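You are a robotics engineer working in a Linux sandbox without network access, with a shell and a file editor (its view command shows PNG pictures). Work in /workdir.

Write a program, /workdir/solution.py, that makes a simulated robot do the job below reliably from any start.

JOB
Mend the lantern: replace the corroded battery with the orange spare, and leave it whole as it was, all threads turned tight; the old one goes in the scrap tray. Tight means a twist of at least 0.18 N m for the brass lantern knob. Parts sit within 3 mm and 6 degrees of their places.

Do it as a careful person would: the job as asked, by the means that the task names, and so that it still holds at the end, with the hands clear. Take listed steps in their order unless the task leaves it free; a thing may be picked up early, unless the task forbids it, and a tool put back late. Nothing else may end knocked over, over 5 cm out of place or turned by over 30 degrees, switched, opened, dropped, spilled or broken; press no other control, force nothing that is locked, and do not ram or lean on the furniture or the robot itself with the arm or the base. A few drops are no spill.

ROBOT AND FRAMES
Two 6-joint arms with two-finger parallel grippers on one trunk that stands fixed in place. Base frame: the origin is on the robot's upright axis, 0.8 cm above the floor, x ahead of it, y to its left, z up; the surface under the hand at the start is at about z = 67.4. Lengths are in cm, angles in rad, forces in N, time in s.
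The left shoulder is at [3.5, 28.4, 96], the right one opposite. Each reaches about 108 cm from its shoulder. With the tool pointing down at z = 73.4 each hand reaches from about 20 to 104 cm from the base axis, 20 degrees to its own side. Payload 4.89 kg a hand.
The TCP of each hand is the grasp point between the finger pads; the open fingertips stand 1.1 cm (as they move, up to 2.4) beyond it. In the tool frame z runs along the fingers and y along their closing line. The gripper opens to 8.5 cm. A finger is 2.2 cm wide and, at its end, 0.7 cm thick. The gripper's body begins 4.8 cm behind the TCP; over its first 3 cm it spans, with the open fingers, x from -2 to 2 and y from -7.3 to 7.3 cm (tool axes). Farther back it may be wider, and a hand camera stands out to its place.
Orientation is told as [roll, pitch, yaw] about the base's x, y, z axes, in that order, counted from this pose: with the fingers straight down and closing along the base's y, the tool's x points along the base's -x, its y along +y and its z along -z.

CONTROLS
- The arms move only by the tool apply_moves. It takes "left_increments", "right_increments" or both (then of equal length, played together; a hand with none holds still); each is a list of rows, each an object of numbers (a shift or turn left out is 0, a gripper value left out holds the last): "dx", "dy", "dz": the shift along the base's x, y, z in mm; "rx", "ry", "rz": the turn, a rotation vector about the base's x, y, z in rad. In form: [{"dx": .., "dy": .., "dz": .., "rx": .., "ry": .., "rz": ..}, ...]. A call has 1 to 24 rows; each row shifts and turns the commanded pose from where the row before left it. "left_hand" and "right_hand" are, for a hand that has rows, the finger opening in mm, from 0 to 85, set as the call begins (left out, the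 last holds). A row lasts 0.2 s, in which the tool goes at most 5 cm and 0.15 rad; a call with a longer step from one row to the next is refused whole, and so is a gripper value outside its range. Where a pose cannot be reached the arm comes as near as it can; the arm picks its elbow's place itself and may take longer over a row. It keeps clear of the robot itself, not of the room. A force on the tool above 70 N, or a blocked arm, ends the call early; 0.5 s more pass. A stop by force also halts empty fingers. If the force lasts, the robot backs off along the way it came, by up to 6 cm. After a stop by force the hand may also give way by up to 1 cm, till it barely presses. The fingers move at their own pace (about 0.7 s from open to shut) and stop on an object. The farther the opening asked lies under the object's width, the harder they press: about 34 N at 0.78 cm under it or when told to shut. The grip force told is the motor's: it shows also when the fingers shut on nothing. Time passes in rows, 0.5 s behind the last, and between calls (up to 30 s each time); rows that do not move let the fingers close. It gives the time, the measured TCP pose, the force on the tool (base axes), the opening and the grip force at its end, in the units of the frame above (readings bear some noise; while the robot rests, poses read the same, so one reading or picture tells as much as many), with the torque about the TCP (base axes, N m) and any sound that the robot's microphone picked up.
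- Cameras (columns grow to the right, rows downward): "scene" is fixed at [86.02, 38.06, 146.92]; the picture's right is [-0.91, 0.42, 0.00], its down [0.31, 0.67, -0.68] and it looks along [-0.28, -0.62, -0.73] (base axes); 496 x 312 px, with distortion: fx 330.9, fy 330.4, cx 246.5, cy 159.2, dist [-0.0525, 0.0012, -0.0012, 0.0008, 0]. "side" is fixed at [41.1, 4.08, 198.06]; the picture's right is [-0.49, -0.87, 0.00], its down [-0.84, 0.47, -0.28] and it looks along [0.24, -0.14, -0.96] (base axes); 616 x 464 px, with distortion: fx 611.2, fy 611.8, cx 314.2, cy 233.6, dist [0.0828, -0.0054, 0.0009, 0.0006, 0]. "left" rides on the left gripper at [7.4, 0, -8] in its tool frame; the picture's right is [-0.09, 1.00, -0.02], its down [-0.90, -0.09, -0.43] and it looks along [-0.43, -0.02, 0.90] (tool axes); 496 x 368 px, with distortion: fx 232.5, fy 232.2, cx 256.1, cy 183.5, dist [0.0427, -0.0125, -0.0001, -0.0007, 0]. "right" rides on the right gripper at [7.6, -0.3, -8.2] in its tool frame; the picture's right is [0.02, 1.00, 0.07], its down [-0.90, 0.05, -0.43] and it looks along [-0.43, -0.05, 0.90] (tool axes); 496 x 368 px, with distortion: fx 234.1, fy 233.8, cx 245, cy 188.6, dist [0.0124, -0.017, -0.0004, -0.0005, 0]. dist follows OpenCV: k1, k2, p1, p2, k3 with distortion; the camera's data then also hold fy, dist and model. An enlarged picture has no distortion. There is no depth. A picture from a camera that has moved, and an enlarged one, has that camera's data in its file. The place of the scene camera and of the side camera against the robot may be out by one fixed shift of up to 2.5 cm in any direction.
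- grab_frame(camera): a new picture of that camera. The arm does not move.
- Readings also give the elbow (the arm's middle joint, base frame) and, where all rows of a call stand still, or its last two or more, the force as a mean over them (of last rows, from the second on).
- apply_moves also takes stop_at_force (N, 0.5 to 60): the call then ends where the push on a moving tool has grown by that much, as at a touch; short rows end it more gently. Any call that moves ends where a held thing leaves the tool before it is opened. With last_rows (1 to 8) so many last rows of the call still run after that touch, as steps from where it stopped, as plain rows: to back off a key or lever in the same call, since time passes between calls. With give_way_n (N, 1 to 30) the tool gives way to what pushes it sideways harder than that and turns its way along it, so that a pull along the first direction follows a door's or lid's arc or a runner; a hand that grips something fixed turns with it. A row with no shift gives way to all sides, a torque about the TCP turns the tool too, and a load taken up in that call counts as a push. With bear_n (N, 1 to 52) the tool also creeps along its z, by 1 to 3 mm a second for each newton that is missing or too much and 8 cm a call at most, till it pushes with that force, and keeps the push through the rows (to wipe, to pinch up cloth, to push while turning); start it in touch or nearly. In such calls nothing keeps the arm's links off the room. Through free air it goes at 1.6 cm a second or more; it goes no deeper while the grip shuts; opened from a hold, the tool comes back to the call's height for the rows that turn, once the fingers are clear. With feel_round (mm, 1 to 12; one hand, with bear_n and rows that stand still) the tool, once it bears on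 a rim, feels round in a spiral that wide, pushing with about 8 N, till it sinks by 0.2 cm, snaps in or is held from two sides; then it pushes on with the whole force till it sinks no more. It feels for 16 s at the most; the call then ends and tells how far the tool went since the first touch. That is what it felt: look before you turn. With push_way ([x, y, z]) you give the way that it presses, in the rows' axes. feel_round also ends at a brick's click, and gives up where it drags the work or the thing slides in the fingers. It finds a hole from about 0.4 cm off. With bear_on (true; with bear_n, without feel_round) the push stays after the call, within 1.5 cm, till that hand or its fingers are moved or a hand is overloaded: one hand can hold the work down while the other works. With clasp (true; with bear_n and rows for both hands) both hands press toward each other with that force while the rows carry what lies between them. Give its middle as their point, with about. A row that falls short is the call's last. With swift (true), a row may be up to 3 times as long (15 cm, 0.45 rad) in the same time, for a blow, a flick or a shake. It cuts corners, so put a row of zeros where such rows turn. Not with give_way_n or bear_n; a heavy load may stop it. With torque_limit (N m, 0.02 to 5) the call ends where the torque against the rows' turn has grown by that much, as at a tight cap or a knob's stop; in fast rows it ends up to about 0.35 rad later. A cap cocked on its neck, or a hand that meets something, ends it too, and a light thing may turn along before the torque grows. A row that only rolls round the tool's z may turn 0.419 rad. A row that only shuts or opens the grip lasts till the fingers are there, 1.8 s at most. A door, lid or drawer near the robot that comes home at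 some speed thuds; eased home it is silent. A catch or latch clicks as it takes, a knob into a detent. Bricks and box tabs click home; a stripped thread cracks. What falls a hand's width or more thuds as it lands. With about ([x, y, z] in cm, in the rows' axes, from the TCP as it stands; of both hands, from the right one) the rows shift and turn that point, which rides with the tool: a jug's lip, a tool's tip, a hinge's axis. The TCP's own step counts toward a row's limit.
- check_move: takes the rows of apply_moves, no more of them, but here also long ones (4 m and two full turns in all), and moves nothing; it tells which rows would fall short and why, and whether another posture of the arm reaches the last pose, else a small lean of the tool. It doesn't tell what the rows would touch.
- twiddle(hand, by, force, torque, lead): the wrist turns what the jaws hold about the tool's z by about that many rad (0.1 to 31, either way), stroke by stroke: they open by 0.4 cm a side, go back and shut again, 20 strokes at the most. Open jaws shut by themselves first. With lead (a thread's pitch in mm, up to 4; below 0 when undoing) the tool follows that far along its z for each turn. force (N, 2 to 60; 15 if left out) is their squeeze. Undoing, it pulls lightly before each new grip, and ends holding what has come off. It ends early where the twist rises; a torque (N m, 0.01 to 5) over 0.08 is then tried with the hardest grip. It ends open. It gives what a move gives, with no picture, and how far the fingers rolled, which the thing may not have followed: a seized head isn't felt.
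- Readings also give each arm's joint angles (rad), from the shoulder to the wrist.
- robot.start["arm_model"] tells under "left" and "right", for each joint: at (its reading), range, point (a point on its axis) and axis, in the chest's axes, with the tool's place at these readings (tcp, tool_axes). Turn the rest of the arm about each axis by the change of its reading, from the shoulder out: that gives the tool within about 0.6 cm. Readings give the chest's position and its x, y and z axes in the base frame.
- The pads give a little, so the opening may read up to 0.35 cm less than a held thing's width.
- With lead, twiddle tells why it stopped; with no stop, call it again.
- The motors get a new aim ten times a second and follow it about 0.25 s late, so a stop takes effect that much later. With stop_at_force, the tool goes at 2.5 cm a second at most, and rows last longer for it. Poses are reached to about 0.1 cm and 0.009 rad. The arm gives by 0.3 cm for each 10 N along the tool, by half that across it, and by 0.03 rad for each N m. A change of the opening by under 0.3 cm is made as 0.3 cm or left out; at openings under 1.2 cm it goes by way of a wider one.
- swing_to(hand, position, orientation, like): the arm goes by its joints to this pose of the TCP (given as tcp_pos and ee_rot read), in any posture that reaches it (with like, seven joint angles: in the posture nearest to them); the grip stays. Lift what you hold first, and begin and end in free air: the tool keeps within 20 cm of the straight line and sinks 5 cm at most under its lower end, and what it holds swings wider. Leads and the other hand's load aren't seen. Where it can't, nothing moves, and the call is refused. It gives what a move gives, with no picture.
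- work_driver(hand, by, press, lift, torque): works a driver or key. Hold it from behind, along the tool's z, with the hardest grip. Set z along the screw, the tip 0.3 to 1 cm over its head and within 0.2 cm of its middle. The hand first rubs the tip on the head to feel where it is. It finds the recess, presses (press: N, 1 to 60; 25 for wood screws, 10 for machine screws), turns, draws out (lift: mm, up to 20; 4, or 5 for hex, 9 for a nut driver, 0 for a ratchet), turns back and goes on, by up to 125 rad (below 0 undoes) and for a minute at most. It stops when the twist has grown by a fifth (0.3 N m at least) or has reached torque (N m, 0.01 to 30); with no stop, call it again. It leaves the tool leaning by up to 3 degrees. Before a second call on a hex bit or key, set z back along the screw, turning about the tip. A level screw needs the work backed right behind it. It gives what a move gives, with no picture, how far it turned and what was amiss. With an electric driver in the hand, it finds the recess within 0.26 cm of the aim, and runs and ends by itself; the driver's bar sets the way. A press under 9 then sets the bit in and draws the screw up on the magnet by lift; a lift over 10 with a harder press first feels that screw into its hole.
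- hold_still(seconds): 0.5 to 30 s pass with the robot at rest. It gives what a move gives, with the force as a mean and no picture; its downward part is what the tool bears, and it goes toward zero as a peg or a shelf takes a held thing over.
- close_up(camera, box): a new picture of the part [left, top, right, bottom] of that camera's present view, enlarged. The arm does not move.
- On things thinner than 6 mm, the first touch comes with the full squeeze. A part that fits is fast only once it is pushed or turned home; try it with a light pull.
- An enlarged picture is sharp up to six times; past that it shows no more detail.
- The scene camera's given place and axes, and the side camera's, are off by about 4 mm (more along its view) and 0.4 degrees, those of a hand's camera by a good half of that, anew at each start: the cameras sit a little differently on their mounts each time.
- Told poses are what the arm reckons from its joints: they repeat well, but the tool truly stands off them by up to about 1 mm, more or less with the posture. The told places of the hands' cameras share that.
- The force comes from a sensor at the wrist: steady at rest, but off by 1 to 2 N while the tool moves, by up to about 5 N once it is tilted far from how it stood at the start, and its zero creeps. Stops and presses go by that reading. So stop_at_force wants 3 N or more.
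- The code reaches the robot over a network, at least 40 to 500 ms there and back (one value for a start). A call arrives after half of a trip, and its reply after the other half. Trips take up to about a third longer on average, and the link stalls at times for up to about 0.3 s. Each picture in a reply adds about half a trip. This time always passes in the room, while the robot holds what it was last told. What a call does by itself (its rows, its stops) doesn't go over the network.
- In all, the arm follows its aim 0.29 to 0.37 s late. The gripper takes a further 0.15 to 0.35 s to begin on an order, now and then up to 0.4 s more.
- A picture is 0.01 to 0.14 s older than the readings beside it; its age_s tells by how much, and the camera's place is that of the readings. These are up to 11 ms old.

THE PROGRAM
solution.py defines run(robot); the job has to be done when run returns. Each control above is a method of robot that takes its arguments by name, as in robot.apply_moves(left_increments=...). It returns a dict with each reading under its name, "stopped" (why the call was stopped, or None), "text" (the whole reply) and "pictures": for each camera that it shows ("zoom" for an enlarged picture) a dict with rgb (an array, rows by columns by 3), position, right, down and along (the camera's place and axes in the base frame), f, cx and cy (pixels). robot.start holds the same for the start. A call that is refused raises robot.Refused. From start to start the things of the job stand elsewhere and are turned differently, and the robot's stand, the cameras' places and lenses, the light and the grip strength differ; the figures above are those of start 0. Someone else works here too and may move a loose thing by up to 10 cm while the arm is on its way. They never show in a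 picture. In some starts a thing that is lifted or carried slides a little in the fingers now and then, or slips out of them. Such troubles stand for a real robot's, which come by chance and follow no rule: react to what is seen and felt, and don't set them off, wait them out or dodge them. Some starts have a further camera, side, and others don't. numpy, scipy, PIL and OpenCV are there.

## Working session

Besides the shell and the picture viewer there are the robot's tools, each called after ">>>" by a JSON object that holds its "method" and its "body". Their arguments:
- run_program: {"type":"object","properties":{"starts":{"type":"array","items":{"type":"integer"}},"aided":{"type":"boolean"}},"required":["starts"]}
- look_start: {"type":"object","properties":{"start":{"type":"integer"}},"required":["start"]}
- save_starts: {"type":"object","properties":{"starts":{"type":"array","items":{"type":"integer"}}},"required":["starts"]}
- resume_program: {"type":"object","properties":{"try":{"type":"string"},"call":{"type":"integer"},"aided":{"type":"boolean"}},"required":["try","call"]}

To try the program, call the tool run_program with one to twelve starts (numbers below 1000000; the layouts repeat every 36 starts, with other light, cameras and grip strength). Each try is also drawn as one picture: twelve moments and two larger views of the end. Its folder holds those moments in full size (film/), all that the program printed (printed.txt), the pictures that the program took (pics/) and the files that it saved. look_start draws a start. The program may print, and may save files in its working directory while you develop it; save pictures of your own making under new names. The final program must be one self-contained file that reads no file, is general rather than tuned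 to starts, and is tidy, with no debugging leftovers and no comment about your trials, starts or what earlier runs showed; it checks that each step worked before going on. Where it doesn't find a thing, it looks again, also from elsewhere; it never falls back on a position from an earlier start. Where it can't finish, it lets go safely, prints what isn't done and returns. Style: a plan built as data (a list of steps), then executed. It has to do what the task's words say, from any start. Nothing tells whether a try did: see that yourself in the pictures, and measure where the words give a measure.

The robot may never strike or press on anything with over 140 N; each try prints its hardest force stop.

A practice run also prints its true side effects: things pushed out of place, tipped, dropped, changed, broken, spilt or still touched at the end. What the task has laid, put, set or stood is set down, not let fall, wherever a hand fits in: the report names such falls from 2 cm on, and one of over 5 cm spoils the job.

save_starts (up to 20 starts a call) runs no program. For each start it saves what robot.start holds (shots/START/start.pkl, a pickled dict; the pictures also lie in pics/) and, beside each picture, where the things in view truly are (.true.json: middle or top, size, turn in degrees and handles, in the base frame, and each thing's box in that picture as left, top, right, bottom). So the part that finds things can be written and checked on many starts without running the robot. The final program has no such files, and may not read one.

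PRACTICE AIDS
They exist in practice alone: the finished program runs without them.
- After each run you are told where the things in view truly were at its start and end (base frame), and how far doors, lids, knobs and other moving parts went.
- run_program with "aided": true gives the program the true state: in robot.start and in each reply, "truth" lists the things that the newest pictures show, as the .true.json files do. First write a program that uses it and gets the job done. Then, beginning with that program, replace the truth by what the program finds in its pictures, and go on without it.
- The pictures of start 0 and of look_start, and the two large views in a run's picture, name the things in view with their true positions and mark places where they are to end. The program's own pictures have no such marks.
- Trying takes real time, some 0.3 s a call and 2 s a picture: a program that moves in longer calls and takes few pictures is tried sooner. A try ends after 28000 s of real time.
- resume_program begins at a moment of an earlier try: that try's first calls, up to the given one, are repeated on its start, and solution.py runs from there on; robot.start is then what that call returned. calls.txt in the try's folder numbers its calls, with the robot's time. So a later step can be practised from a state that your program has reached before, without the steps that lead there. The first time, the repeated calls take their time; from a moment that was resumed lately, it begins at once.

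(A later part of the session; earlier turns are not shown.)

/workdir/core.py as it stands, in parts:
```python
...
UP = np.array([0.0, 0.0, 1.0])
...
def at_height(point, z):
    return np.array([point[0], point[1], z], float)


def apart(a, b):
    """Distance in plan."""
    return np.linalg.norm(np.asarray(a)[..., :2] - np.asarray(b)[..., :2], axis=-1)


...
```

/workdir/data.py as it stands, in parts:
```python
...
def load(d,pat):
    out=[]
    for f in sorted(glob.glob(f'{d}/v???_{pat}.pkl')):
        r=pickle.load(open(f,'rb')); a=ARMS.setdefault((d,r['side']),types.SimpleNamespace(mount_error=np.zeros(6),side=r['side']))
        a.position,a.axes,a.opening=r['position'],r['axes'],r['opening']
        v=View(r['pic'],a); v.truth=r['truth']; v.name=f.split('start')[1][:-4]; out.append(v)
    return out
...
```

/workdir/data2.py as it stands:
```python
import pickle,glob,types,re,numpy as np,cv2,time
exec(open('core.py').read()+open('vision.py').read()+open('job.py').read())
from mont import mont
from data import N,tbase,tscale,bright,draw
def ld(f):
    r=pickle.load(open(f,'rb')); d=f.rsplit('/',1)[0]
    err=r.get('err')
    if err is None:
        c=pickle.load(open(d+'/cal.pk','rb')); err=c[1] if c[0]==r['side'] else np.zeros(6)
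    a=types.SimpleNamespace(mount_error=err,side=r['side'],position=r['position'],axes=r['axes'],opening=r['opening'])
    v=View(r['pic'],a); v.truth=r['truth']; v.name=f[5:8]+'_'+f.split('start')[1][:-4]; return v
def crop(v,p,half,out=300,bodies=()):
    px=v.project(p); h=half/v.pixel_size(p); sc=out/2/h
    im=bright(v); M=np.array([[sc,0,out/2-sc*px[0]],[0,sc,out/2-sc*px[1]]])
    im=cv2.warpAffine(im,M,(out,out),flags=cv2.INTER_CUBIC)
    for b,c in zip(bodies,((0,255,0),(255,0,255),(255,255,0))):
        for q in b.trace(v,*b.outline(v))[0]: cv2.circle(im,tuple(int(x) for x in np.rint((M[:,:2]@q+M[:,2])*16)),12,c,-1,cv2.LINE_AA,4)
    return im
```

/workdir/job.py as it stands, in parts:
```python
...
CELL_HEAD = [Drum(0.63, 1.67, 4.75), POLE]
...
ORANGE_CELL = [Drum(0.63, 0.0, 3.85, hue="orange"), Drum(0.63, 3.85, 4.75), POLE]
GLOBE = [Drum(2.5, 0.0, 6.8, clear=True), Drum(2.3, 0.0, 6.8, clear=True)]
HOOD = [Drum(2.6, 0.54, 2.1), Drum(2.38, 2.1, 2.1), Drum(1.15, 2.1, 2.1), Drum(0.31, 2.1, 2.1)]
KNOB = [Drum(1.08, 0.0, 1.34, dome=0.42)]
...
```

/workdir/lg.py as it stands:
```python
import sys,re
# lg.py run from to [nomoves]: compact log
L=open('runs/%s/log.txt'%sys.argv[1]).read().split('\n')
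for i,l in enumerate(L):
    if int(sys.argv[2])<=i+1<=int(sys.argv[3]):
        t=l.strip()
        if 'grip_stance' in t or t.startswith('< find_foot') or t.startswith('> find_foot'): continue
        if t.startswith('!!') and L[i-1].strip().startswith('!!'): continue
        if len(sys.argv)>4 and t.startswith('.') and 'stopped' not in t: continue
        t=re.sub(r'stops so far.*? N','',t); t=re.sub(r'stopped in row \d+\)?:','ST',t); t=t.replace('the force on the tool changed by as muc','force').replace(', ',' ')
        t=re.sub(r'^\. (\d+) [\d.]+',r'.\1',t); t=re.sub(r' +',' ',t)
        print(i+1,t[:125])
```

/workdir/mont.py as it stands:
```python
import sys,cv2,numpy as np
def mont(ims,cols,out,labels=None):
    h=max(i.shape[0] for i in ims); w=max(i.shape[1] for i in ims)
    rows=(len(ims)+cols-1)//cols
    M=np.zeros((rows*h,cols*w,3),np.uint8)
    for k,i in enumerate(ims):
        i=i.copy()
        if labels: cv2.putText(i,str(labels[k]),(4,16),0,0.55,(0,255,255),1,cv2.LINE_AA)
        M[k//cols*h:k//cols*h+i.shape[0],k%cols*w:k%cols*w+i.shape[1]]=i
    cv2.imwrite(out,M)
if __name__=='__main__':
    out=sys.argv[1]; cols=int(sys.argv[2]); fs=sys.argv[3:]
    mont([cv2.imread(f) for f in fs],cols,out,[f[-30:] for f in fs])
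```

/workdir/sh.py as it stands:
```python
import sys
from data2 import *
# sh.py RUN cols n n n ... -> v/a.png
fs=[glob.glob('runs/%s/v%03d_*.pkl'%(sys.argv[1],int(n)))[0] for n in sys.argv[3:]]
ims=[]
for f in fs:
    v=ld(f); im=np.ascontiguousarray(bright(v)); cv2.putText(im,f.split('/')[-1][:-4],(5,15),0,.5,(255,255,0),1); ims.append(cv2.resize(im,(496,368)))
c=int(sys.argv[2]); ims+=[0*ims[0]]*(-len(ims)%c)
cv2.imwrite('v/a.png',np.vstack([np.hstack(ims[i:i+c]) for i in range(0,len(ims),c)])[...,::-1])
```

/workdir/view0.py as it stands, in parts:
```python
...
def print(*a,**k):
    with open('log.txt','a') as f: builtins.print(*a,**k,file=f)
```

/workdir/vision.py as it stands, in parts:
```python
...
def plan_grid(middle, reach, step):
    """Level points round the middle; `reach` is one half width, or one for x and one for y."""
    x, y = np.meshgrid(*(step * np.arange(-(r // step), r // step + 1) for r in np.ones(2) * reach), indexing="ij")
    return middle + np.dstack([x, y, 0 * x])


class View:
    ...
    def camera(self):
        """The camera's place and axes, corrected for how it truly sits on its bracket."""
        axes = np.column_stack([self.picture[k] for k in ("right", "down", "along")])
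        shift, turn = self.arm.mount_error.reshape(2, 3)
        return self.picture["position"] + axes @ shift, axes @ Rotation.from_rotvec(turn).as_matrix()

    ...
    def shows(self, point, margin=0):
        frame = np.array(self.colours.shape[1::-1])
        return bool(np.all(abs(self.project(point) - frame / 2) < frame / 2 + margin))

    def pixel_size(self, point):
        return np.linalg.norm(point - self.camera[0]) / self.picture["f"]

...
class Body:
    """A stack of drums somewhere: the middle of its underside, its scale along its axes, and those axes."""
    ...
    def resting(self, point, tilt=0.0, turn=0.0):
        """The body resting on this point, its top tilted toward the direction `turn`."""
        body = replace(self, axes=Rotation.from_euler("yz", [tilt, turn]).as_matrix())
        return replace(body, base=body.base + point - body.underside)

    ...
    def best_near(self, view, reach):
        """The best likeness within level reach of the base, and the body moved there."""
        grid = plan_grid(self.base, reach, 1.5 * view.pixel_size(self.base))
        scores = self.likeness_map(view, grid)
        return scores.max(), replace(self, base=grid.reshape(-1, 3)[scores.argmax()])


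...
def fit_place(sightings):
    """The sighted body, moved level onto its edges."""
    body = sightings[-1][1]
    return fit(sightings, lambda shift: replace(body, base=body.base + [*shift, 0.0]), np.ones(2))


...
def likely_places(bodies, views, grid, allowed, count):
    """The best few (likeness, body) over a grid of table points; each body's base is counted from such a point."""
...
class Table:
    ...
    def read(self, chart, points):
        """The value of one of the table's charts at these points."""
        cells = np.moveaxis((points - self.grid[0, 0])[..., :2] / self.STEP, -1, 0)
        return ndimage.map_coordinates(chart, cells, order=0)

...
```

View /workdir/v/a.png

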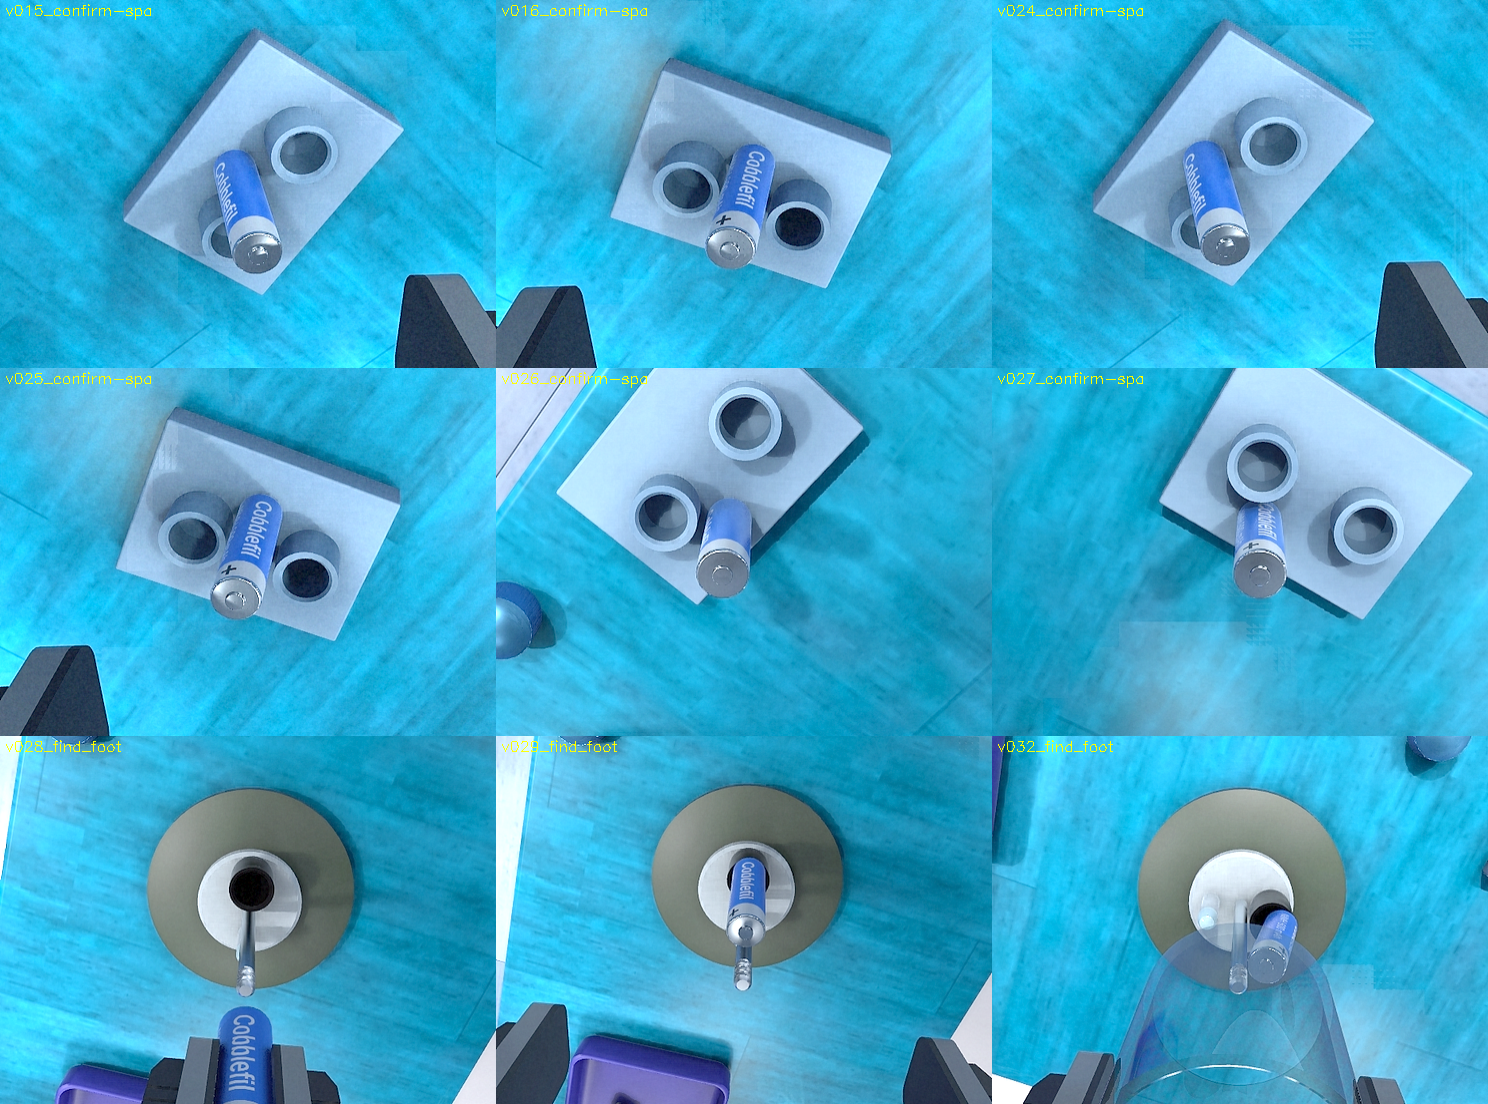

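```bash
cd /workdir && sed -i 's/\[\.\.\.,::-1\])$/)/' sh.py && sed -n 140,150p runs/023_start122/calls.txt | cut -c1-200; cat > exp2.py <<'E'


def run(robot):
    readings = dict(robot.start)
    def shot(tag):
        p = robot.grab_frame(camera="scene")["pictures"]["scene"]
        d = np.array(readings["left_tcp_pos"]) - 3*UP - p["position"]
        x, y = (p["f"] * d @ p[k] / (d @ p["along"]) + p[c] for k, c in (("right", "cx"), ("down", "cy")))
        z = robot.close_up(camera="scene", box=[int(x - 45), int(y - 30), int(x + 45), int(y + 30)])["pictures"]["zoom"]
        h = robot.grab_frame(camera="left")["pictures"]["left"]
        cv2.imwrite(f"s_{tag}.png", np.vstack([cv2.resize(z["rgb"], (496, 330)), h["rgb"]])[..., ::-1])
    def mv(rows, **k):
        r = robot.apply_moves(left_increments=rows, **k); readings.update(r)
        print(r["left_tcp_pos"], r["left_ft_force"], r["left_gripper_width"], r["stopped"])
    mv([{"dz": 0}] * 3); shot(0)
    mv([{"dz": 0}] * 3, left_hand=5.1); shot(1)
    for i in range(4):
        mv([{"dz": 3}] + [{"dz": 0}] * 3)
    mv([{"dz": 12}] * 4 + [{"dz": 0}] * 3); shot(2)
E
cat core.py exp2.py > solution.py
```

```text
140 372.6 s apply_moves
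141 377.3 s apply_moves
142 379.7 s apply_moves
143 380.8 s apply_moves
144 382.7 s apply_moves
145 388.5 s apply_moves
146 390.1 s apply_moves
147 395.4 s apply_moves
148 398.1 s apply_moves
149 400.7 s apply_moves
150 403.9 s apply_moves
```

>>> {"method": "resume_program", "body": {"try": "023_start122", "call": 143, "aided": true}}

```text
start 122: the program crashed; ended at 383 s after 3 calls; force stops 0; side effects: gl holder is still touched; picture: runs/024_start122/film.png
truly, at the start (base frame, cm): cast lantern foot middle [92.4, -17.9, 75.0], turned -86.0 degrees; clear lantern globe middle [92.4, -17.9, 74.2], turned -86.0 degrees; solar lantern hood middle [92.4, -17.9, 78.0], turned -86.0 degrees; orange spare middle [97.7, 11.0, 73.1], turned -43.0 degrees; brass lantern knob middle [92.4, -17.9, 79.9], turned -86.0 degrees; corroded battery middle [92.3, -16.6, 74.5], turned -86.0 degrees; scrap top [86.7, -35.3, 70.0], turned -95.0 degrees; scrap tray middle [86.7, -35.3, 70.8], turned -95.0 degrees
truly, at the end (base frame, cm): cast lantern foot middle [90.6, -18.1, 75.0], turned -85.0 degrees; clear lantern globe middle [93.6, -47.1, 72.9], turned -104.0 degrees; solar lantern hood middle [84.5, -47.0, 70.7], turned -111.0 degrees; orange spare middle [97.7, 11.0, 73.1], turned -43.0 degrees; brass lantern knob middle [82.2, -11.8, 70.6], turned 147.0 degrees; corroded battery middle [86.9, -35.1, 70.7], turned -118.0 degrees; scrap top [86.7, -35.3, 70.0], turned -95.0 degrees; spare cell holder middle [98.7, 11.3, 70.9], turned -85.0 degrees; light meter middle [115.0, 16.2, 71.3], turned -144.0 degrees; red flashlight middle [115.0, 34.6, 71.4], turned -78.0 degrees; black plastic cover middle [128.4, 5.5, 70.7], turned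 -105.0 degrees; copper pickup ring middle [123.2, -7.8, 70.1], turned to -1.3 degrees (shut -20.0, open 20.0); solar transmitter board middle [126.5, -3.6, 70.5], turned -104.0 degrees; blank sheet middle [111.7, -19.4, 69.7], its own corners [[106.2, -8.1, 69.7], [103.7, -29.0, 69.7], [117.2, -30.6, 69.7], [119.8, -9.7, 69.7]], 100% lying open; circuit drawing middle [111.6, -19.9, 69.7], its own corners [[106.4, -8.4, 69.7], [103.3, -29.3, 69.7], [116.8, -31.3, 69.9], [119.9, -10.5, 69.7]], 100% lying open; tile-mounted pulse motor middle [124.3, -15.3, 72.8], turned -98.0 degrees
truly, parts that move: tachometer button slides from 0 (shut) to 2 (open) mm: -0 at the start, -0 to -0 on the way, -0 at the end; copper pickup ring turns from -20 (shut) to 20 (open) degrees: -1.3 at the start, -1.3 to -1.3 on the way, -1.3 at the end; tester jaw slides from 9 (shut) to 0 (open) mm: 0 at the start, 0 to 0 on the way, 0 at the end
[97.99, 11.47, 74.53] [-0.3, 1.3, 0.8] 3.12 None
Traceback (most recent call last):
  File "solution.py", line 275, in run
    mv([{"dz": 0}] * 3); shot(0)
                         ~~~~^^^
  File "solution.py", line 269, in shot
    z = robot.close_up(camera="scene", box=[int(x - 45), int(y - 30), int(x + 45), int(y + 30)])["pictures"]["zoom"]
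        ~~~~~~~~~~~~~~^^^^^^^^^^^^^^^^^^^^^^^^^^^^^^^^^^^^^^^^^^^^^^^^^^^^^^^^^^^^^^^^^^^^^^^^^^
Refused: 320 is not a number from 0 to 312
```

```bash
cd /workdir && sed -i 's/        z = robot.close_up(camera="scene"/        y = min(y, 281); z = robot.close_up(camera="scene"/' exp2.py && cat core.py exp2.py > solution.py
```

```text
(no output)
```

>>> {"method": "resume_program", "body": {"try": "023_start122", "call": 143}}

```text
start 122: the program ran to its end; ended at 399 s after 16 calls; force stops 0; side effects: gl cell is still touched; picture: runs/025_start122/film.png
truly, at the start (base frame, cm): cast lantern foot middle [92.4, -17.9, 75.0], turned -86.0 degrees; clear lantern globe middle [92.4, -17.9, 74.2], turned -86.0 degrees; solar lantern hood middle [92.4, -17.9, 78.0], turned -86.0 degrees; orange spare middle [97.7, 11.0, 73.1], turned -43.0 degrees; brass lantern knob middle [92.4, -17.9, 79.9], turned -86.0 degrees; corroded battery middle [92.3, -16.6, 74.5], turned -86.0 degrees; scrap top [86.7, -35.3, 70.0], turned -95.0 degrees; scrap tray middle [86.7, -35.3, 70.8], turned -95.0 degrees
truly, at the end (base frame, cm): cast lantern foot middle [90.6, -18.1, 75.0], turned -85.0 degrees; clear lantern globe middle [93.6, -47.1, 72.9], turned -104.0 degrees; solar lantern hood middle [84.5, -47.0, 70.7], turned -111.0 degrees; orange spare middle [97.8, 11.5, 79.1], turned -35.0 degrees; brass lantern knob middle [82.2, -11.8, 70.6], turned 147.0 degrees; corroded battery middle [86.9, -35.1, 70.7], turned -118.0 degrees; scrap top [86.7, -35.3, 70.0], turned -95.0 degrees; spare cell holder middle [98.4, 11.0, 70.9], turned -82.0 degrees; light meter power button middle [113.3, 18.7, 72.0], slid to -0.0 (shut 0.0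, open 0.2); light meter middle [115.0, 16.2, 71.3], turned -144.0 degrees; flashlight button middle [115.4, 33.2, 72.8], slid to -0.0 (shut 0.0, open 0.2); red flashlight middle [115.0, 34.6, 71.4], turned -78.0 degrees; black plastic cover middle [128.4, 5.5, 70.7], turned -105.0 degrees; copper pickup ring middle [123.2, -7.8, 70.1], turned to -1.3 degrees (shut -20.0, open 20.0); solar transmitter board middle [126.5, -3.6, 70.5], turned -104.0 degrees; blank sheet middle [111.7, -19.4, 69.7], its own corners [[106.2, -8.1, 69.7], [103.7, -29.0, 69.7], [117.2, -30.6, 69.7], [119.8, -9.7, 69.7]], 100% lying open
truly, parts that move: flashlight button slides from 0 (shut) to 2 (open) mm: -0 at the start, -0 to -0 on the way, -0 at the end; copper pickup ring turns from -20 (shut) to 20 (open) degrees: -1.3 at the start, -1.3 to -1.3 on the way, -1.3 at the end; light meter power button slides from 0 (shut) to 2 (open) mm: -0 at the start, -0 to -0 on the way, -0 at the end
[97.99, 11.47, 74.53] [-0.3, 1.3, 0.8] 3.12 None
[98.0, 11.41, 74.63] [-0.4, 0.6, 3.0] 1.35 None
[98.0, 11.45, 74.78] [-0.5, 1.4, -0.3] 1.35 None
[97.99, 11.44, 75.06] [-0.6, 1.1, -0.4] 1.35 None
[98.0, 11.45, 75.37] [-0.6, 1.5, 0.2] 1.35 None
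[98.01, 11.44, 75.7] [-0.3, 1.2, -0.3] 1.33 None
[97.96, 11.45, 80.5] [-0.3, 1.7, -0.3] 1.33 None
```

```bash
cd /workdir && python3 -c "
import cv2,numpy as np
cv2.imwrite('v/a.png',np.hstack([cv2.imread('runs/025_start122/s_%d.png'%i) for i in range(3)]))"; ls runs/023_start122/film; python3 - <<'E'
import pickle,glob
for n in (15,24,25,26,27,28):
    t=pickle.load(open(glob.glob('/workdir/runs/023_start122/v%03d*'%n)[0],'rb'))['truth']
    print(n,{k:(v.get('centre'),v.get('turn',v.get('yaw'))) for k,v in t.items() if 'spare' in k})
E
```

```text
00_0s.png
01_23s.png
02_71s.png
03_107s.png
04_159s.png
05_208s.png
06_294s.png
07_366s.png
08_514s.png
09_638s.png
10_834s.png
11_878s.png
15 {'orange spare': ([97.7, 11.0, 73.1], -43.0), 'spare cell holder': ([98.7, 11.3, 70.9], -85.0)}
24 {'orange spare': ([97.7, 11.0, 73.1], -43.0), 'spare cell holder': ([98.7, 11.3, 70.9], -85.0)}
25 {'orange spare': ([97.7, 11.0, 73.1], -43.0), 'spare cell holder': ([98.7, 11.3, 70.9], -85.0)}
26 {'orange spare': ([86.8, -4.8, 73.1], -47.0), 'spare cell holder': ([85.3, -3.6, 70.9], -100.0)}
27 {'orange spare': ([86.8, -4.8, 73.1], -47.0), 'spare cell holder': ([85.3, -3.6, 70.9], -100.0)}
28 {'orange spare': ([90.6, -17.7, 85.5], -130.0), 'spare cell holder': ([85.3, -3.6, 70.9], -100.0)}
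```

View /workdir/v/a.png

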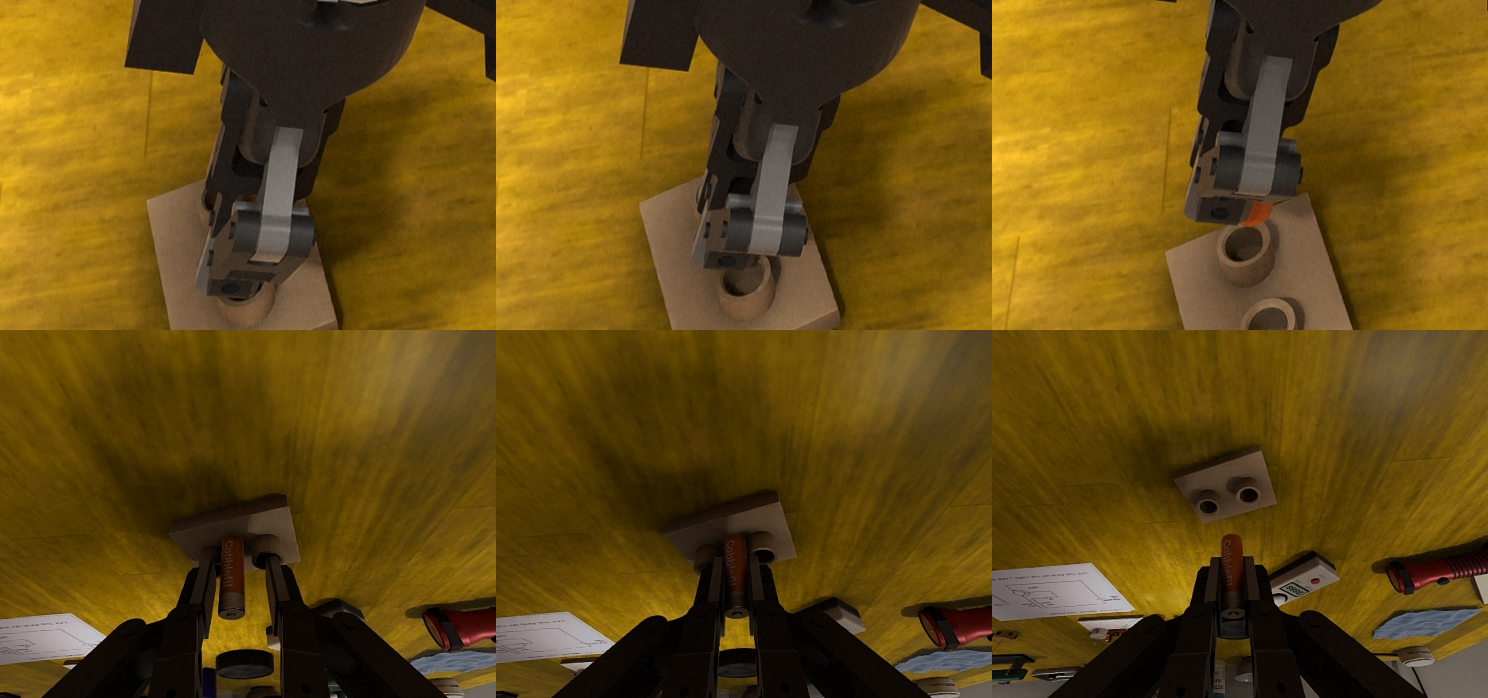

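```bash
cd /workdir; cat > t_h.py <<'E'
from data2 import *
from multiprocessing import Pool
def one(d):
    L=open(d+'/log.txt').read()
    m=re.findall(r'LANTERN B\[(.*?)\] \[(.*?)\]',L)
    if not m: return []
    b,s=(np.array(x.split(),float) for x in m[-1])
    fs=sorted(glob.glob(d+'/v*confirm-spa.pkl')); out=[]
    for f1,f2 in list(zip(fs[::2],fs[1::2]))[:4]:
        vs=[ld(f1),ld(f2)]; t=vs[1].truth['orange spare']; c=np.array(t['centre'])
        if t.get('tilt',0)>5 or not all(v.shows(c,-30) for v in vs): continue
        r=[]
        for rise in (0,1.2):
            g=Body(ORANGE_CELL,at_height(c,b[2]+rise*s[2]),s)
            (a,p),(e,q)=(g.best_near(v,1.5) for v in vs)
            r.append(((a+e)/2,apart(p.base,q.base),apart(fit_place(list(zip(vs,(p,q)))).base,c)))
        tr=c[2]-2.45*s[2]-b[2]; k=int(tr>.6)
        out.append((d[5:],f1[-19:-16],not vs[0].arm.mount_error.any(),tr,*r[k],*r[1-k],np.linalg.norm(vs[0].camera[0]-vs[1].camera[0])))
    return out
if __name__=='__main__':
    with Pool(4) as p: R=sum(p.map(one,sorted(glob.glob('runs/019_*')+glob.glob('runs/02[0-3]_*'))),[])
    pickle.dump(R,open('t_h.pk','wb'))
    for helper in (False,True):
        A=np.array([r[3:] for r in R if r[2]==helper]); print('helper',helper,len(A))
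        for n,col in zip('rise like apart err flike fapart ferr baseline'.split(),A.T): print('  ',n,np.percentile(col,[0,5,50,95,100]).round(2))
        for slope in (.15,.3,.5,1):
            sc=lambda l,a:l-slope*np.maximum(a-.2,0)
            print('   slope',slope,'margin',np.sort(sc(A[:,1],A[:,2])-sc(A[:,4],A[:,5]))[:5].round(2),'true',np.sort(sc(A[:,1],A[:,2]))[:5].round(2))
    for r in R:
        if r[8]-r[5]<.2: print(r[:3],np.round(r[3:],2))
E
OMP_NUM_THREADS=1 python3 t_h.py
```

```text
helper False 96
   rise [-0.07 -0.03  1.03  1.17  1.2 ]
   like [0.31 0.34 0.41 0.46 0.52]
   apart [0.   0.   0.05 0.09 1.05]
   err [0.   0.02 0.05 0.15 0.31]
   flike [0.31 0.32 0.37 0.43 0.45]
   fapart [0.45 0.52 0.58 0.66 0.7 ]
   ferr [0.29 0.38 0.46 0.72 1.14]
   baseline [ 9.18  9.54 10.19 10.7  10.8 ]
   slope 0.15 margin [-0.03 -0.03  0.    0.01  0.03] true [0.22 0.23 0.31 0.34 0.34]
   slope 0.3 margin [-0.09 -0.08  0.05  0.07  0.08] true [0.1  0.11 0.31 0.34 0.34]
   slope 0.5 margin [-0.17 -0.14  0.12  0.14  0.15] true [-0.07 -0.04  0.31  0.34  0.34]
   slope 1 margin [-0.37 -0.29  0.28  0.32  0.32] true [-0.49 -0.4   0.31  0.34  0.34]
helper True 10
   rise [1.05 1.06 1.08 1.17 1.2 ]
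   like [0.32 0.32 0.36 0.46 0.46]
   apart [0.23 0.25 0.34 0.61 0.69]
   err [0.08 0.11 0.3  0.45 0.47]
   flike [0.35 0.35 0.39 0.45 0.45]
   fapart [0.27 0.28 0.77 1.02 1.02]
   ferr [0.22 0.22 0.57 1.18 1.19]
   baseline [ 9.62  9.87 10.3  10.62 10.63]
   slope 0.15 margin [-0.11 -0.11 -0.11 -0.01  0.01] true [0.25 0.27 0.28 0.31 0.34]
   slope 0.3 margin [-0.17 -0.14 -0.14  0.03  0.06] true [0.18 0.23 0.24 0.28 0.32]
   slope 0.5 margin [-0.25 -0.18 -0.18  0.06  0.09] true [0.08 0.17 0.19 0.23 0.29]
   slope 1 margin [-0.44 -0.29 -0.28  0.07  0.25] true [-0.16  0.01  0.06  0.12  0.23]
('020_start9', '024', False) [ 1.2   0.33  0.93  0.07  0.32  0.63  1.08 10.  ]
('021_start52', '014', True) [ 1.05  0.42  0.33  0.14  0.37  0.34  0.33 10.24]
('023_start117', '015', True) [ 1.13  0.32  0.51  0.42  0.39  0.29  0.22 10.18]
('023_start117', '026', False) [ 1.13  0.36  1.05  0.13  0.33  0.65  1.14 10.8 ]
('023_start117', '029', True) [ 1.13  0.32  0.69  0.26  0.38  0.3   0.26 10.23]
('023_start117', '031', True) [ 1.13  0.32  0.47  0.47  0.4   0.27  0.22 10.24]
```

```bash
cd /workdir && grep -n "^> " runs/023_start117/log.txt | tr '\n' ';'; echo; python3 lg.py 023_start117 225 300 | cut -c1-110; python3 sh.py 023_start117 3 15 16 26 27 29 30
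```

```text
1:> survey;14:> measure_lantern;27:> draw_near;43:> feel_lantern;51:> find_spare;68:> unscrew knob;111:> put_aside knob;119:> recover;130:> put_aside knob;153:> put_aside hood;177:> put_aside globe;200:> scrap old battery;241:> refit spare;370:> recover;373:> refit spare;412:> recover;425:> recover;437:> refit spare;482:> refit globe;524:> refit hood;564:> refit knob;606:> screw_down knob;707:> put_back;708:> inspect;
225 < find_tray (v24) = ([ 86.5 -30.25 72.5 ],0.00)
226 < sight_tray = False
227 < tray_stance = ([ 84.9 -29.22 76.69],2.57,-0.85)
228 < tray_stance = ([ 84.9 -29.22 76.69],2.57,-0.85)
229 > lower [ 84.9 -29.22 76.69] 2.57 -0.85
230 .133 r [84.9 -29.24 90.12] [0.855 2.564] F [-0.6 1.3 0.3] T -0.11 w 1.27
231 .134 r [84.91 -29.26 78.09] [0.855 2.573] F [-0.5 1.5 0.8] T -0.11 w 1.27
232 > sink 76.69 1.20
233 .135 r [84.93 -29.27 77.69] [0.85 2.571] F [-0.9 1.0 1.5] T -0.06 w 1.27 ST force
234 < sink = True
235 < lower = True
236 .136 r [84.93 -29.28 87.49] [0.85 2.573] F [-0.4 1.1 -0.1] T -0.1 w 3.12
237 > sight_tray
238 .137 r [86.51 -30.33 91.5] [0.0 1.548] F [0.1 0.7 -0.5] T -0.01 w 8.53
239 < find_tray (v25) = ([ 86.5 -30.25 72.5 ],7.56)
240 < sight_tray = True
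241 > refit spare
242 > take spare
248 > confirm spare (B[93.82 10.88 72.56]) 0.41
249 .139 r [82.84 6.13 87.59] [0.002 -0.291] F [-0.2 -0.2 0.2] T -0.02 w 8.53
250 .141 r [82.83 6.13 87.6] [0.002 1.112] F [0.2 0.3 -0.1] T -0.01 w 8.53
251 < best_near v26 1.50 = (0.27,B[94.88 11.28 72.56])
252 < best_near v27 1.50 = (0.36,B[94.56 11.97 72.56])
253 < confirm = False
254 > search spare
255 .143 r [82.83 6.14 87.6] [0.002 0.41] F [-0.1 0.6 -0.3] T -0.02 w 8.53
256 .144 r [48.01 -48.0 104.59] [0.0 0.007] F [-0.1 0.3 -0.3] T -0.01 w 8.53
257 .145 l [89.62 11.71 94.28] [-0.002 -0.201] F [-0.2 1.1 1.1] T 0.01 w 8.53
258 likely (0.30,B[93.76 10.33 73.2 ][0.52 0.85 0. ])
259 > confirm spare (B[93.46 10.54 73.2 ][0.64 0.76 0. ],B[93.56 10.46 73.2 ][0.61 0.8 0. ],B[93.66 10.39 73.2
260 .147 l [91.77 13.01 87.41] [-0.005 -0.885] F [0.1 1.0 1.5] T 0.0 w 8.53
261 .149 l [91.77 13.0 87.38] [-0.005 0.519] F [-0.6 0.6 0.6] T 0.01 w 8.53
262 < confirm = False
263 likely (0.26,B[90.21 11.44 73.2 ][ 0.88 -0.48 0. ])
264 > confirm spare (B[90.4 11.75 73.2 ][ 0.79 -0.61 0. ],B[90.33 11.65 73.2 ][ 0.82 -0.57 0. ],B[90.27 11.55 
265 .151 l [91.01 10.55 87.38] [-0.005 -0.909] F [0.3 1.1 0.6] T -0.02 w 8.53
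266 .153 l [91.02 10.53 87.34] [-0.007 0.49] F [0.1 1.4 0.9] T 0.03 w 8.53
267 < confirm = False
268 .155 l [91.03 10.53 87.36] [-0.007 -0.209] F [0.8 1.4 0.4] T 0.02 w 8.53
269 .156 l [48.03 48.03 104.28] [-0.005 -0.004] F [0.6 0.4 0.4] T 0.02 w 8.53
270 .157 r [77.71 10.72 94.73] [0.0 0.953] F [-0.1 0.2 0.0] T -0.01 w 8.53
271 .158 r [77.73 10.7 94.73] [0.0 0.487] F [0.0 0.3 -0.3] T 0.01 w 8.53
272 likely (0.22,B[76.47 7.13 77.38][ 0. 0. -1.])
273 > confirm spare (B[76.47 7.13 72.56],B[76.47 7.13 77.38][ 0. 0. -1.],B[76.47 7.13 73.74],B[76.47 7.13 78.5
274 .160 r [76.56 7.02 87.71] [0.002 -0.248] F [0.7 1.0 0.0] T 0.0 w 8.53
275 .162 r [76.56 7.03 87.72] [0.002 1.154] F [0.0 0.7 0.0] T -0.01 w 8.53
276 < confirm = False
277 likely (0.20,B[84.11 6.37 73.2 ][-0.12 -0.99 0. ])
278 > confirm spare (B[84.47 6.3 73.2 ][-0.27 -0.96 0. ],B[84.35 6.33 73.2 ][-0.22 -0.98 0. ],B[84.23 6.36 73.
279 .164 r [83.93 3.92 87.79] [0.002 -0.316] F [-0.1 0.7 -0.5] T -0.02 w 8.53
280 .166 r [83.94 3.93 87.75] [0.002 1.089] F [0.0 0.8 -0.1] T -0.02 w 8.53
281 < confirm = False
282 .168 r [87.9 -6.84 94.72] [-0.004 0.262] F [0.1 0.8 -0.2] T -0.01 w 8.53
283 likely (0.23,B[88.12 -0.97 73.2 ][-1. 0.08 0. ])
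284 > confirm spare (B[88.06 -1.32 73.2 ][-0.97 0.23 0. ],B[88.09 -1.21 73.2 ][-0.98 0.18 0. ],B[88.11 -1.09 7
285 .170 r [85.86 -0.84 87.76] [0.0 -0.366] F [0.2 0.6 0.0] T -0.01 w 8.53
286 .172 r [85.85 -0.83 87.74] [-0.002 1.031] F [0.2 0.4 -0.1] T -0.01 w 8.53
287 < confirm = False
288 likely (0.18,B[92.55 -5.72 73.2 ][-0.97 0.25 0. ])
289 .174 r [85.85 -0.83 87.74] [0.0 0.33] F [0.3 0.4 0.2] T -0.01 w 8.53
290 .175 r [48.03 -48.04 104.68] [0.001 0.005] F [0.3 1.2 -0.5] T -0.03 w 8.53
291 .176 l [93.53 27.0 94.23] [-0.002 -0.023] F [0.6 1.2 0.6] T 0.0 w 8.53
292 likely (0.18,B[99.99 32.67 73.2 ][ 0.99 -0.16 0. ])
293 likely (0.17,B[98.04 28.47 73.2 ][ 0.99 -0.16 0. ])
294 .178 l [93.53 27.0 94.24] [-0.004 -0.023] F [0.5 1.1 0.7] T 0.0 w 8.53
295 .179 l [47.91 48.08 104.2] [-0.005 -0.007] F [1.2 0.4 0.8] T -0.01 w 8.53
296 .180 r [77.97 -5.18 94.63] [0.002 0.307] F [0.1 0.4 0.2] T -0.01 w 8.53
297 likely (0.25,B[ 81.64 -10.98 73.2 ][-0.59 -0.81 0. ])
298 > confirm spare (B[ 81.92 -11.21 73.2 ][-0.7 -0.71 0. ],B[ 81.83 -11.13 73.2 ][-0.67 -0.74 0. ],B[ 81.74 -
299 .182 r [80.36 -13.01 87.7] [0.005 -0.494] F [0.1 1.1 -0.1] T -0.01 w 8.53
300 .184 r [80.37 -13.02 87.69] [0.0 0.909] F [0.3 1.0 0.0] T -0.01 w 8.53
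```

View /workdir/v/a.png

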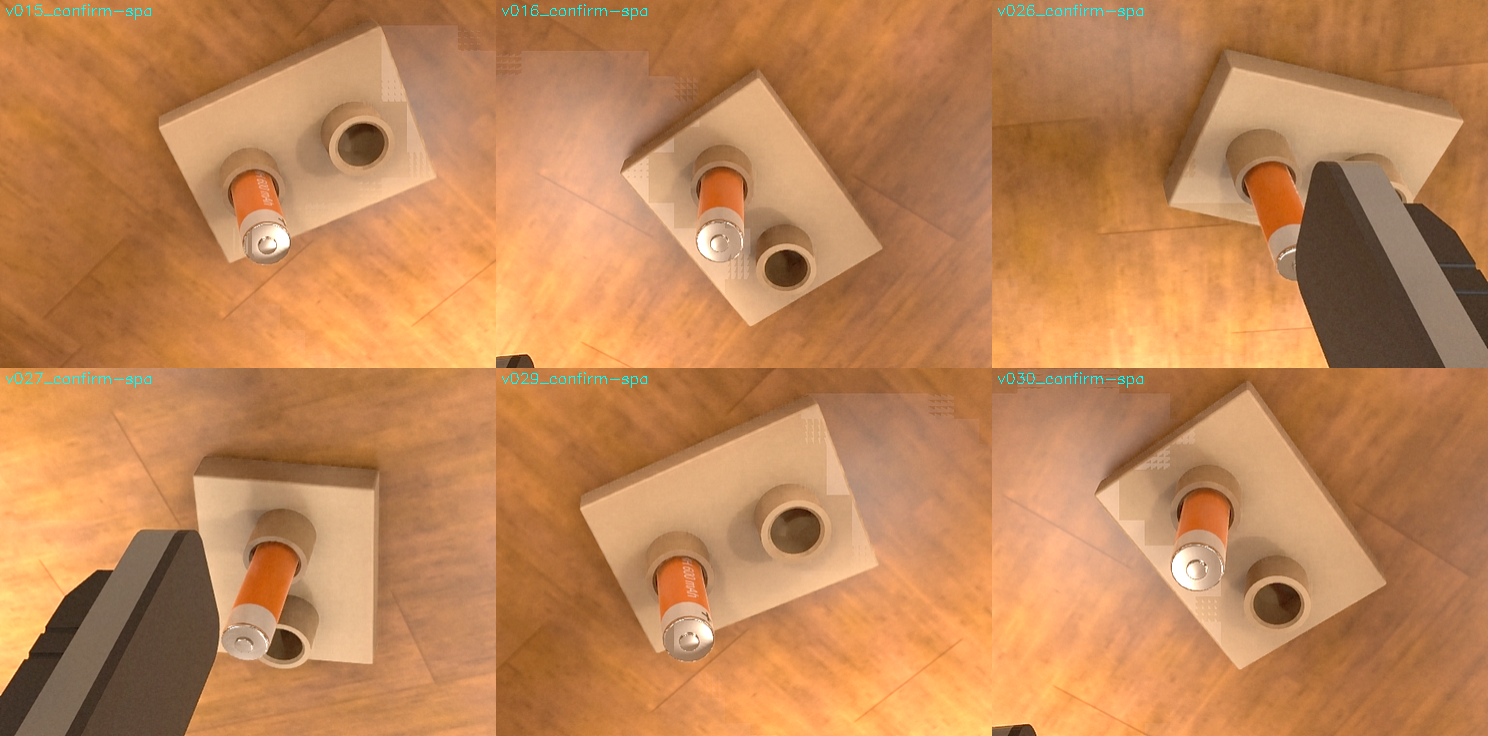

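```bash
cd /workdir; for f in core vision job; do cp $f.py ${f}_v2.py; done; cat > t_j.py <<'E'
from data2 import *
from multiprocessing import Pool
P={'spa':(ORANGE_CELL,'orange spare',2.45),'kno':(KNOB,'brass lantern knob',.9),'hoo':(HOOD,'solar lantern hood',1.05),'glo':(GLOBE,'clear lantern globe',3.4)}
def one(d):
    L=open(d+'/log.txt').read()
    m=re.findall(r'LANTERN B\[(.*?)\] \[(.*?)\]',L)
    if not m: return []
    b,s=(np.array(x.split(),float) for x in m[-1]); out=[]
    for key,(dr,name,half) in P.items():
        fs=sorted(glob.glob(d+'/v*confirm-%s.pkl'%key))
        for f1,f2 in list(zip(fs[::2],fs[1::2]))[:3]:
            vs=[ld(f1),ld(f2)]; t=vs[1].truth[name]; c=np.array(t['centre'])
            if t.get('tilt',0)>5 or not all(v.shows(c,-30) for v in vs) or not vs[0].arm.mount_error.any(): continue
            k=int(c[2]-half*s[2]-b[2]>.6); r=[]
            grid=plan_grid(np.zeros(3),1.5,1.5*vs[0].pixel_size(c))
            for rise,tilt,off in ((k,0,0),(1-k,0,0),(k,np.pi,0),(1-k,np.pi,0),(k,0,np.array([3.,0,0]))):
                g=Body(dr,c,s).resting(at_height(c+off,b[2]+1.2*rise*s[2]),tilt)
                l,q=next(likely_places([g],vs,grid,True,1)); r.append(l)
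                if len(r)==1:
                    e=apart(fit_place([(v,q.best_near(v,.15)[1]) for v in vs]).base,c); old=np.mean([g.best_near(v,1.5)[0] for v in vs])
            out.append((key,d[5:],f1[-19:-16],old,e,*r))
    return out
if __name__=='__main__':
    with Pool(4) as p: R=sum(p.map(one,sorted(glob.glob('runs/019_*')+glob.glob('runs/02[0-3]_*'))),[])
    for key in P:
        A=np.array([r[3:] for r in R if r[0]==key]); print(key,len(A))
        for n,col in zip('old err true -height -inv -inv&h away'.split(),np.c_[A[:,:3],A[:,2:3]-A[:,3:6],A[:,6]].T): print('  ',n,np.percentile(col,[0,5,50,95,100]).round(2))
    for r in R:
        if r[5]-max(r[6],r[7]-.04,r[8]-.04)<.03 or r[4]>.2: print(r[:3],np.round(r[3:],2))
E
OMP_NUM_THREADS=1 python3 t_j.py
cat > t_p.py <<'E'
from data2 import *
for d in sorted(glob.glob('runs/019_*')+glob.glob('runs/02[0-3]_*')):
    L=open(d+'/log.txt').read()
    m=re.findall(r'LANTERN B\[(.*?)\] \[(.*?)\]',L)
    for blk in re.findall(r'> seen_seated spare(.*?)< seen_seated',L,re.S):
        s=np.array(m[-1][1].split(),float)
        n,l,b=re.findall(r'best_near v(\d+) 0.25 = \((.*?),B\[(.*?)\]',blk)[-2]
        v=ld(glob.glob(d+'/v%03d*'%int(n))[0]); b=np.array(b.split(),float)
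        print(d[5:],'%.2f %.2f'%(Body(CELL_HEAD,b,s).best_near(v,.25)[0],Body(CELL_HEAD,b+1.67*s[2]*UP,s).best_near(v,.5)[0]),'%.1f'%(v.truth['orange spare']['centre'][2]-b[2]-2.45*s[2]),end=' | ')
E
python3 t_p.py
```

```text
spa 96
   old [0.31 0.34 0.41 0.46 0.52]
   err [0.   0.02 0.05 0.15 0.29]
   true [0.31 0.35 0.41 0.46 0.52]
   -height [0.06 0.09 0.16 0.21 0.22]
   -inv [-0.03  0.02  0.21  0.32  0.42]
   -inv&h [0.05 0.1  0.2  0.31 0.43]
   away [0.01 0.02 0.03 0.08 0.19]
kno 46
   old [0.37 0.42 0.51 0.56 0.57]
   err [0.01 0.02 0.05 0.13 0.2 ]
   true [0.37 0.42 0.51 0.57 0.57]
   -height [0.17 0.2  0.25 0.3  0.32]
   -inv [0.04 0.05 0.08 0.13 0.15]
   -inv&h [0.17 0.22 0.28 0.32 0.34]
   away [0.08 0.09 0.1  0.12 0.13]
hoo 49
   old [0.43 0.46 0.51 0.54 0.55]
   err [0.01 0.01 0.05 0.14 0.24]
   true [0.44 0.46 0.51 0.54 0.55]
   -height [0.3  0.31 0.36 0.41 0.41]
   -inv [0.15 0.16 0.2  0.23 0.25]
   -inv&h [0.18 0.19 0.22 0.27 0.29]
   away [0.04 0.05 0.06 0.09 0.09]
glo 48
   old [0.17 0.22 0.3  0.35 0.36]
   err [0.02 0.02 0.06 0.14 0.19]
   true [0.18 0.22 0.3  0.35 0.35]
   -height [0.07 0.09 0.13 0.16 0.18]
   -inv [-0.02 -0.01 -0.    0.    0.01]
   -inv&h [0.06 0.08 0.13 0.16 0.18]
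   away [0.03 0.05 0.06 0.08 0.09]
('glo', '020_start17', '027') [0.27 0.02 0.27 0.14 0.28 0.15 0.04]
('spa', '022_start79', '014') [0.37 0.29 0.36 0.26 0.35 0.24 0.07]
('spa', '022_start79', '023') [0.36 0.28 0.36 0.27 0.35 0.23 0.07]
('hoo', '022_start79', '033') [0.52 0.24 0.52 0.17 0.3  0.31 0.04]
('spa', '022_start91', '045') [0.39 0.03 0.37 0.22 0.4  0.24 0.02]
('glo', '023_start117', '077') [0.3  0.09 0.29 0.16 0.31 0.18 0.07]
('glo', '023_start122', '030') [0.36 0.08 0.35 0.2  0.37 0.22 0.05]
('glo', '023_start127', '029') [0.29 0.07 0.28 0.15 0.29 0.16 0.06]
019_start10 0.33 0.24 0.0 | 019_start7 0.36 0.26 0.0 | 020_start0 0.33 0.23 0.1 | 020_start1 0.33 0.23 -0.0 | 020_start11 0.30 0.27 -0.0 | 020_start12 0.30 0.22 -0.0 | 020_start13 0.37 0.21 0.0 | 020_start14 0.35 0.25 -0.0 | 020_start17 0.32 0.15 -0.0 | 020_start18 0.31 0.27 0.1 | 020_start2 0.12 0.10 -75.6 | 020_start3 0.26 0.18 -0.1 | 020_start5 0.35 0.22 -0.1 | 020_start9 0.31 0.19 0.0 | 021_start37 0.32 0.22 0.0 | 021_start41 0.22 0.22 -0.0 | 021_start42 0.31 0.24 0.0 | 021_start47 0.31 0.20 -0.1 | 021_start48 0.34 0.22 -0.0 | 021_start51 0.37 0.23 -0.1 | 021_start54 0.33 0.25 0.1 | 022_start72 0.38 0.21 -0.0 | 022_start74 0.39 0.16 -0.0 | 022_start76 0.37 0.19 0.0 | 022_start79 0.41 0.20 0.0 | 022_start80 0.32 0.19 -0.1 | 022_start82 0.31 0.23 0.1 | 022_start85 0.32 0.25 0.0 | 022_start87 0.38 0.20 -0.0 | 022_start88 0.30 0.18 0.0 | 022_start89 0.29 0.20 0.0 | 022_start91 0.27 0.22 0.0 | 023_start109 0.28 0.25 0.1 | 023_start110 0.38 0.18 -0.0 | 023_start111 0.27 0.22 -0.1 | 023_start113 0.32 0.22 -0.0 | 023_start115 0.35 0.24 0.0 | 023_start117 0.35 0.15 -0.0 | 023_start119 0.38 0.22 -0.1 | 023_start120 0.26 0.22 -0.1 | 023_start122 0.22 0.34 1.6 | 023_start126 0.37 0.24 0.0 | 023_start127 0.37 0.27 -0.0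 | 023_start78 0.27 0.19 -0.0 | 
```

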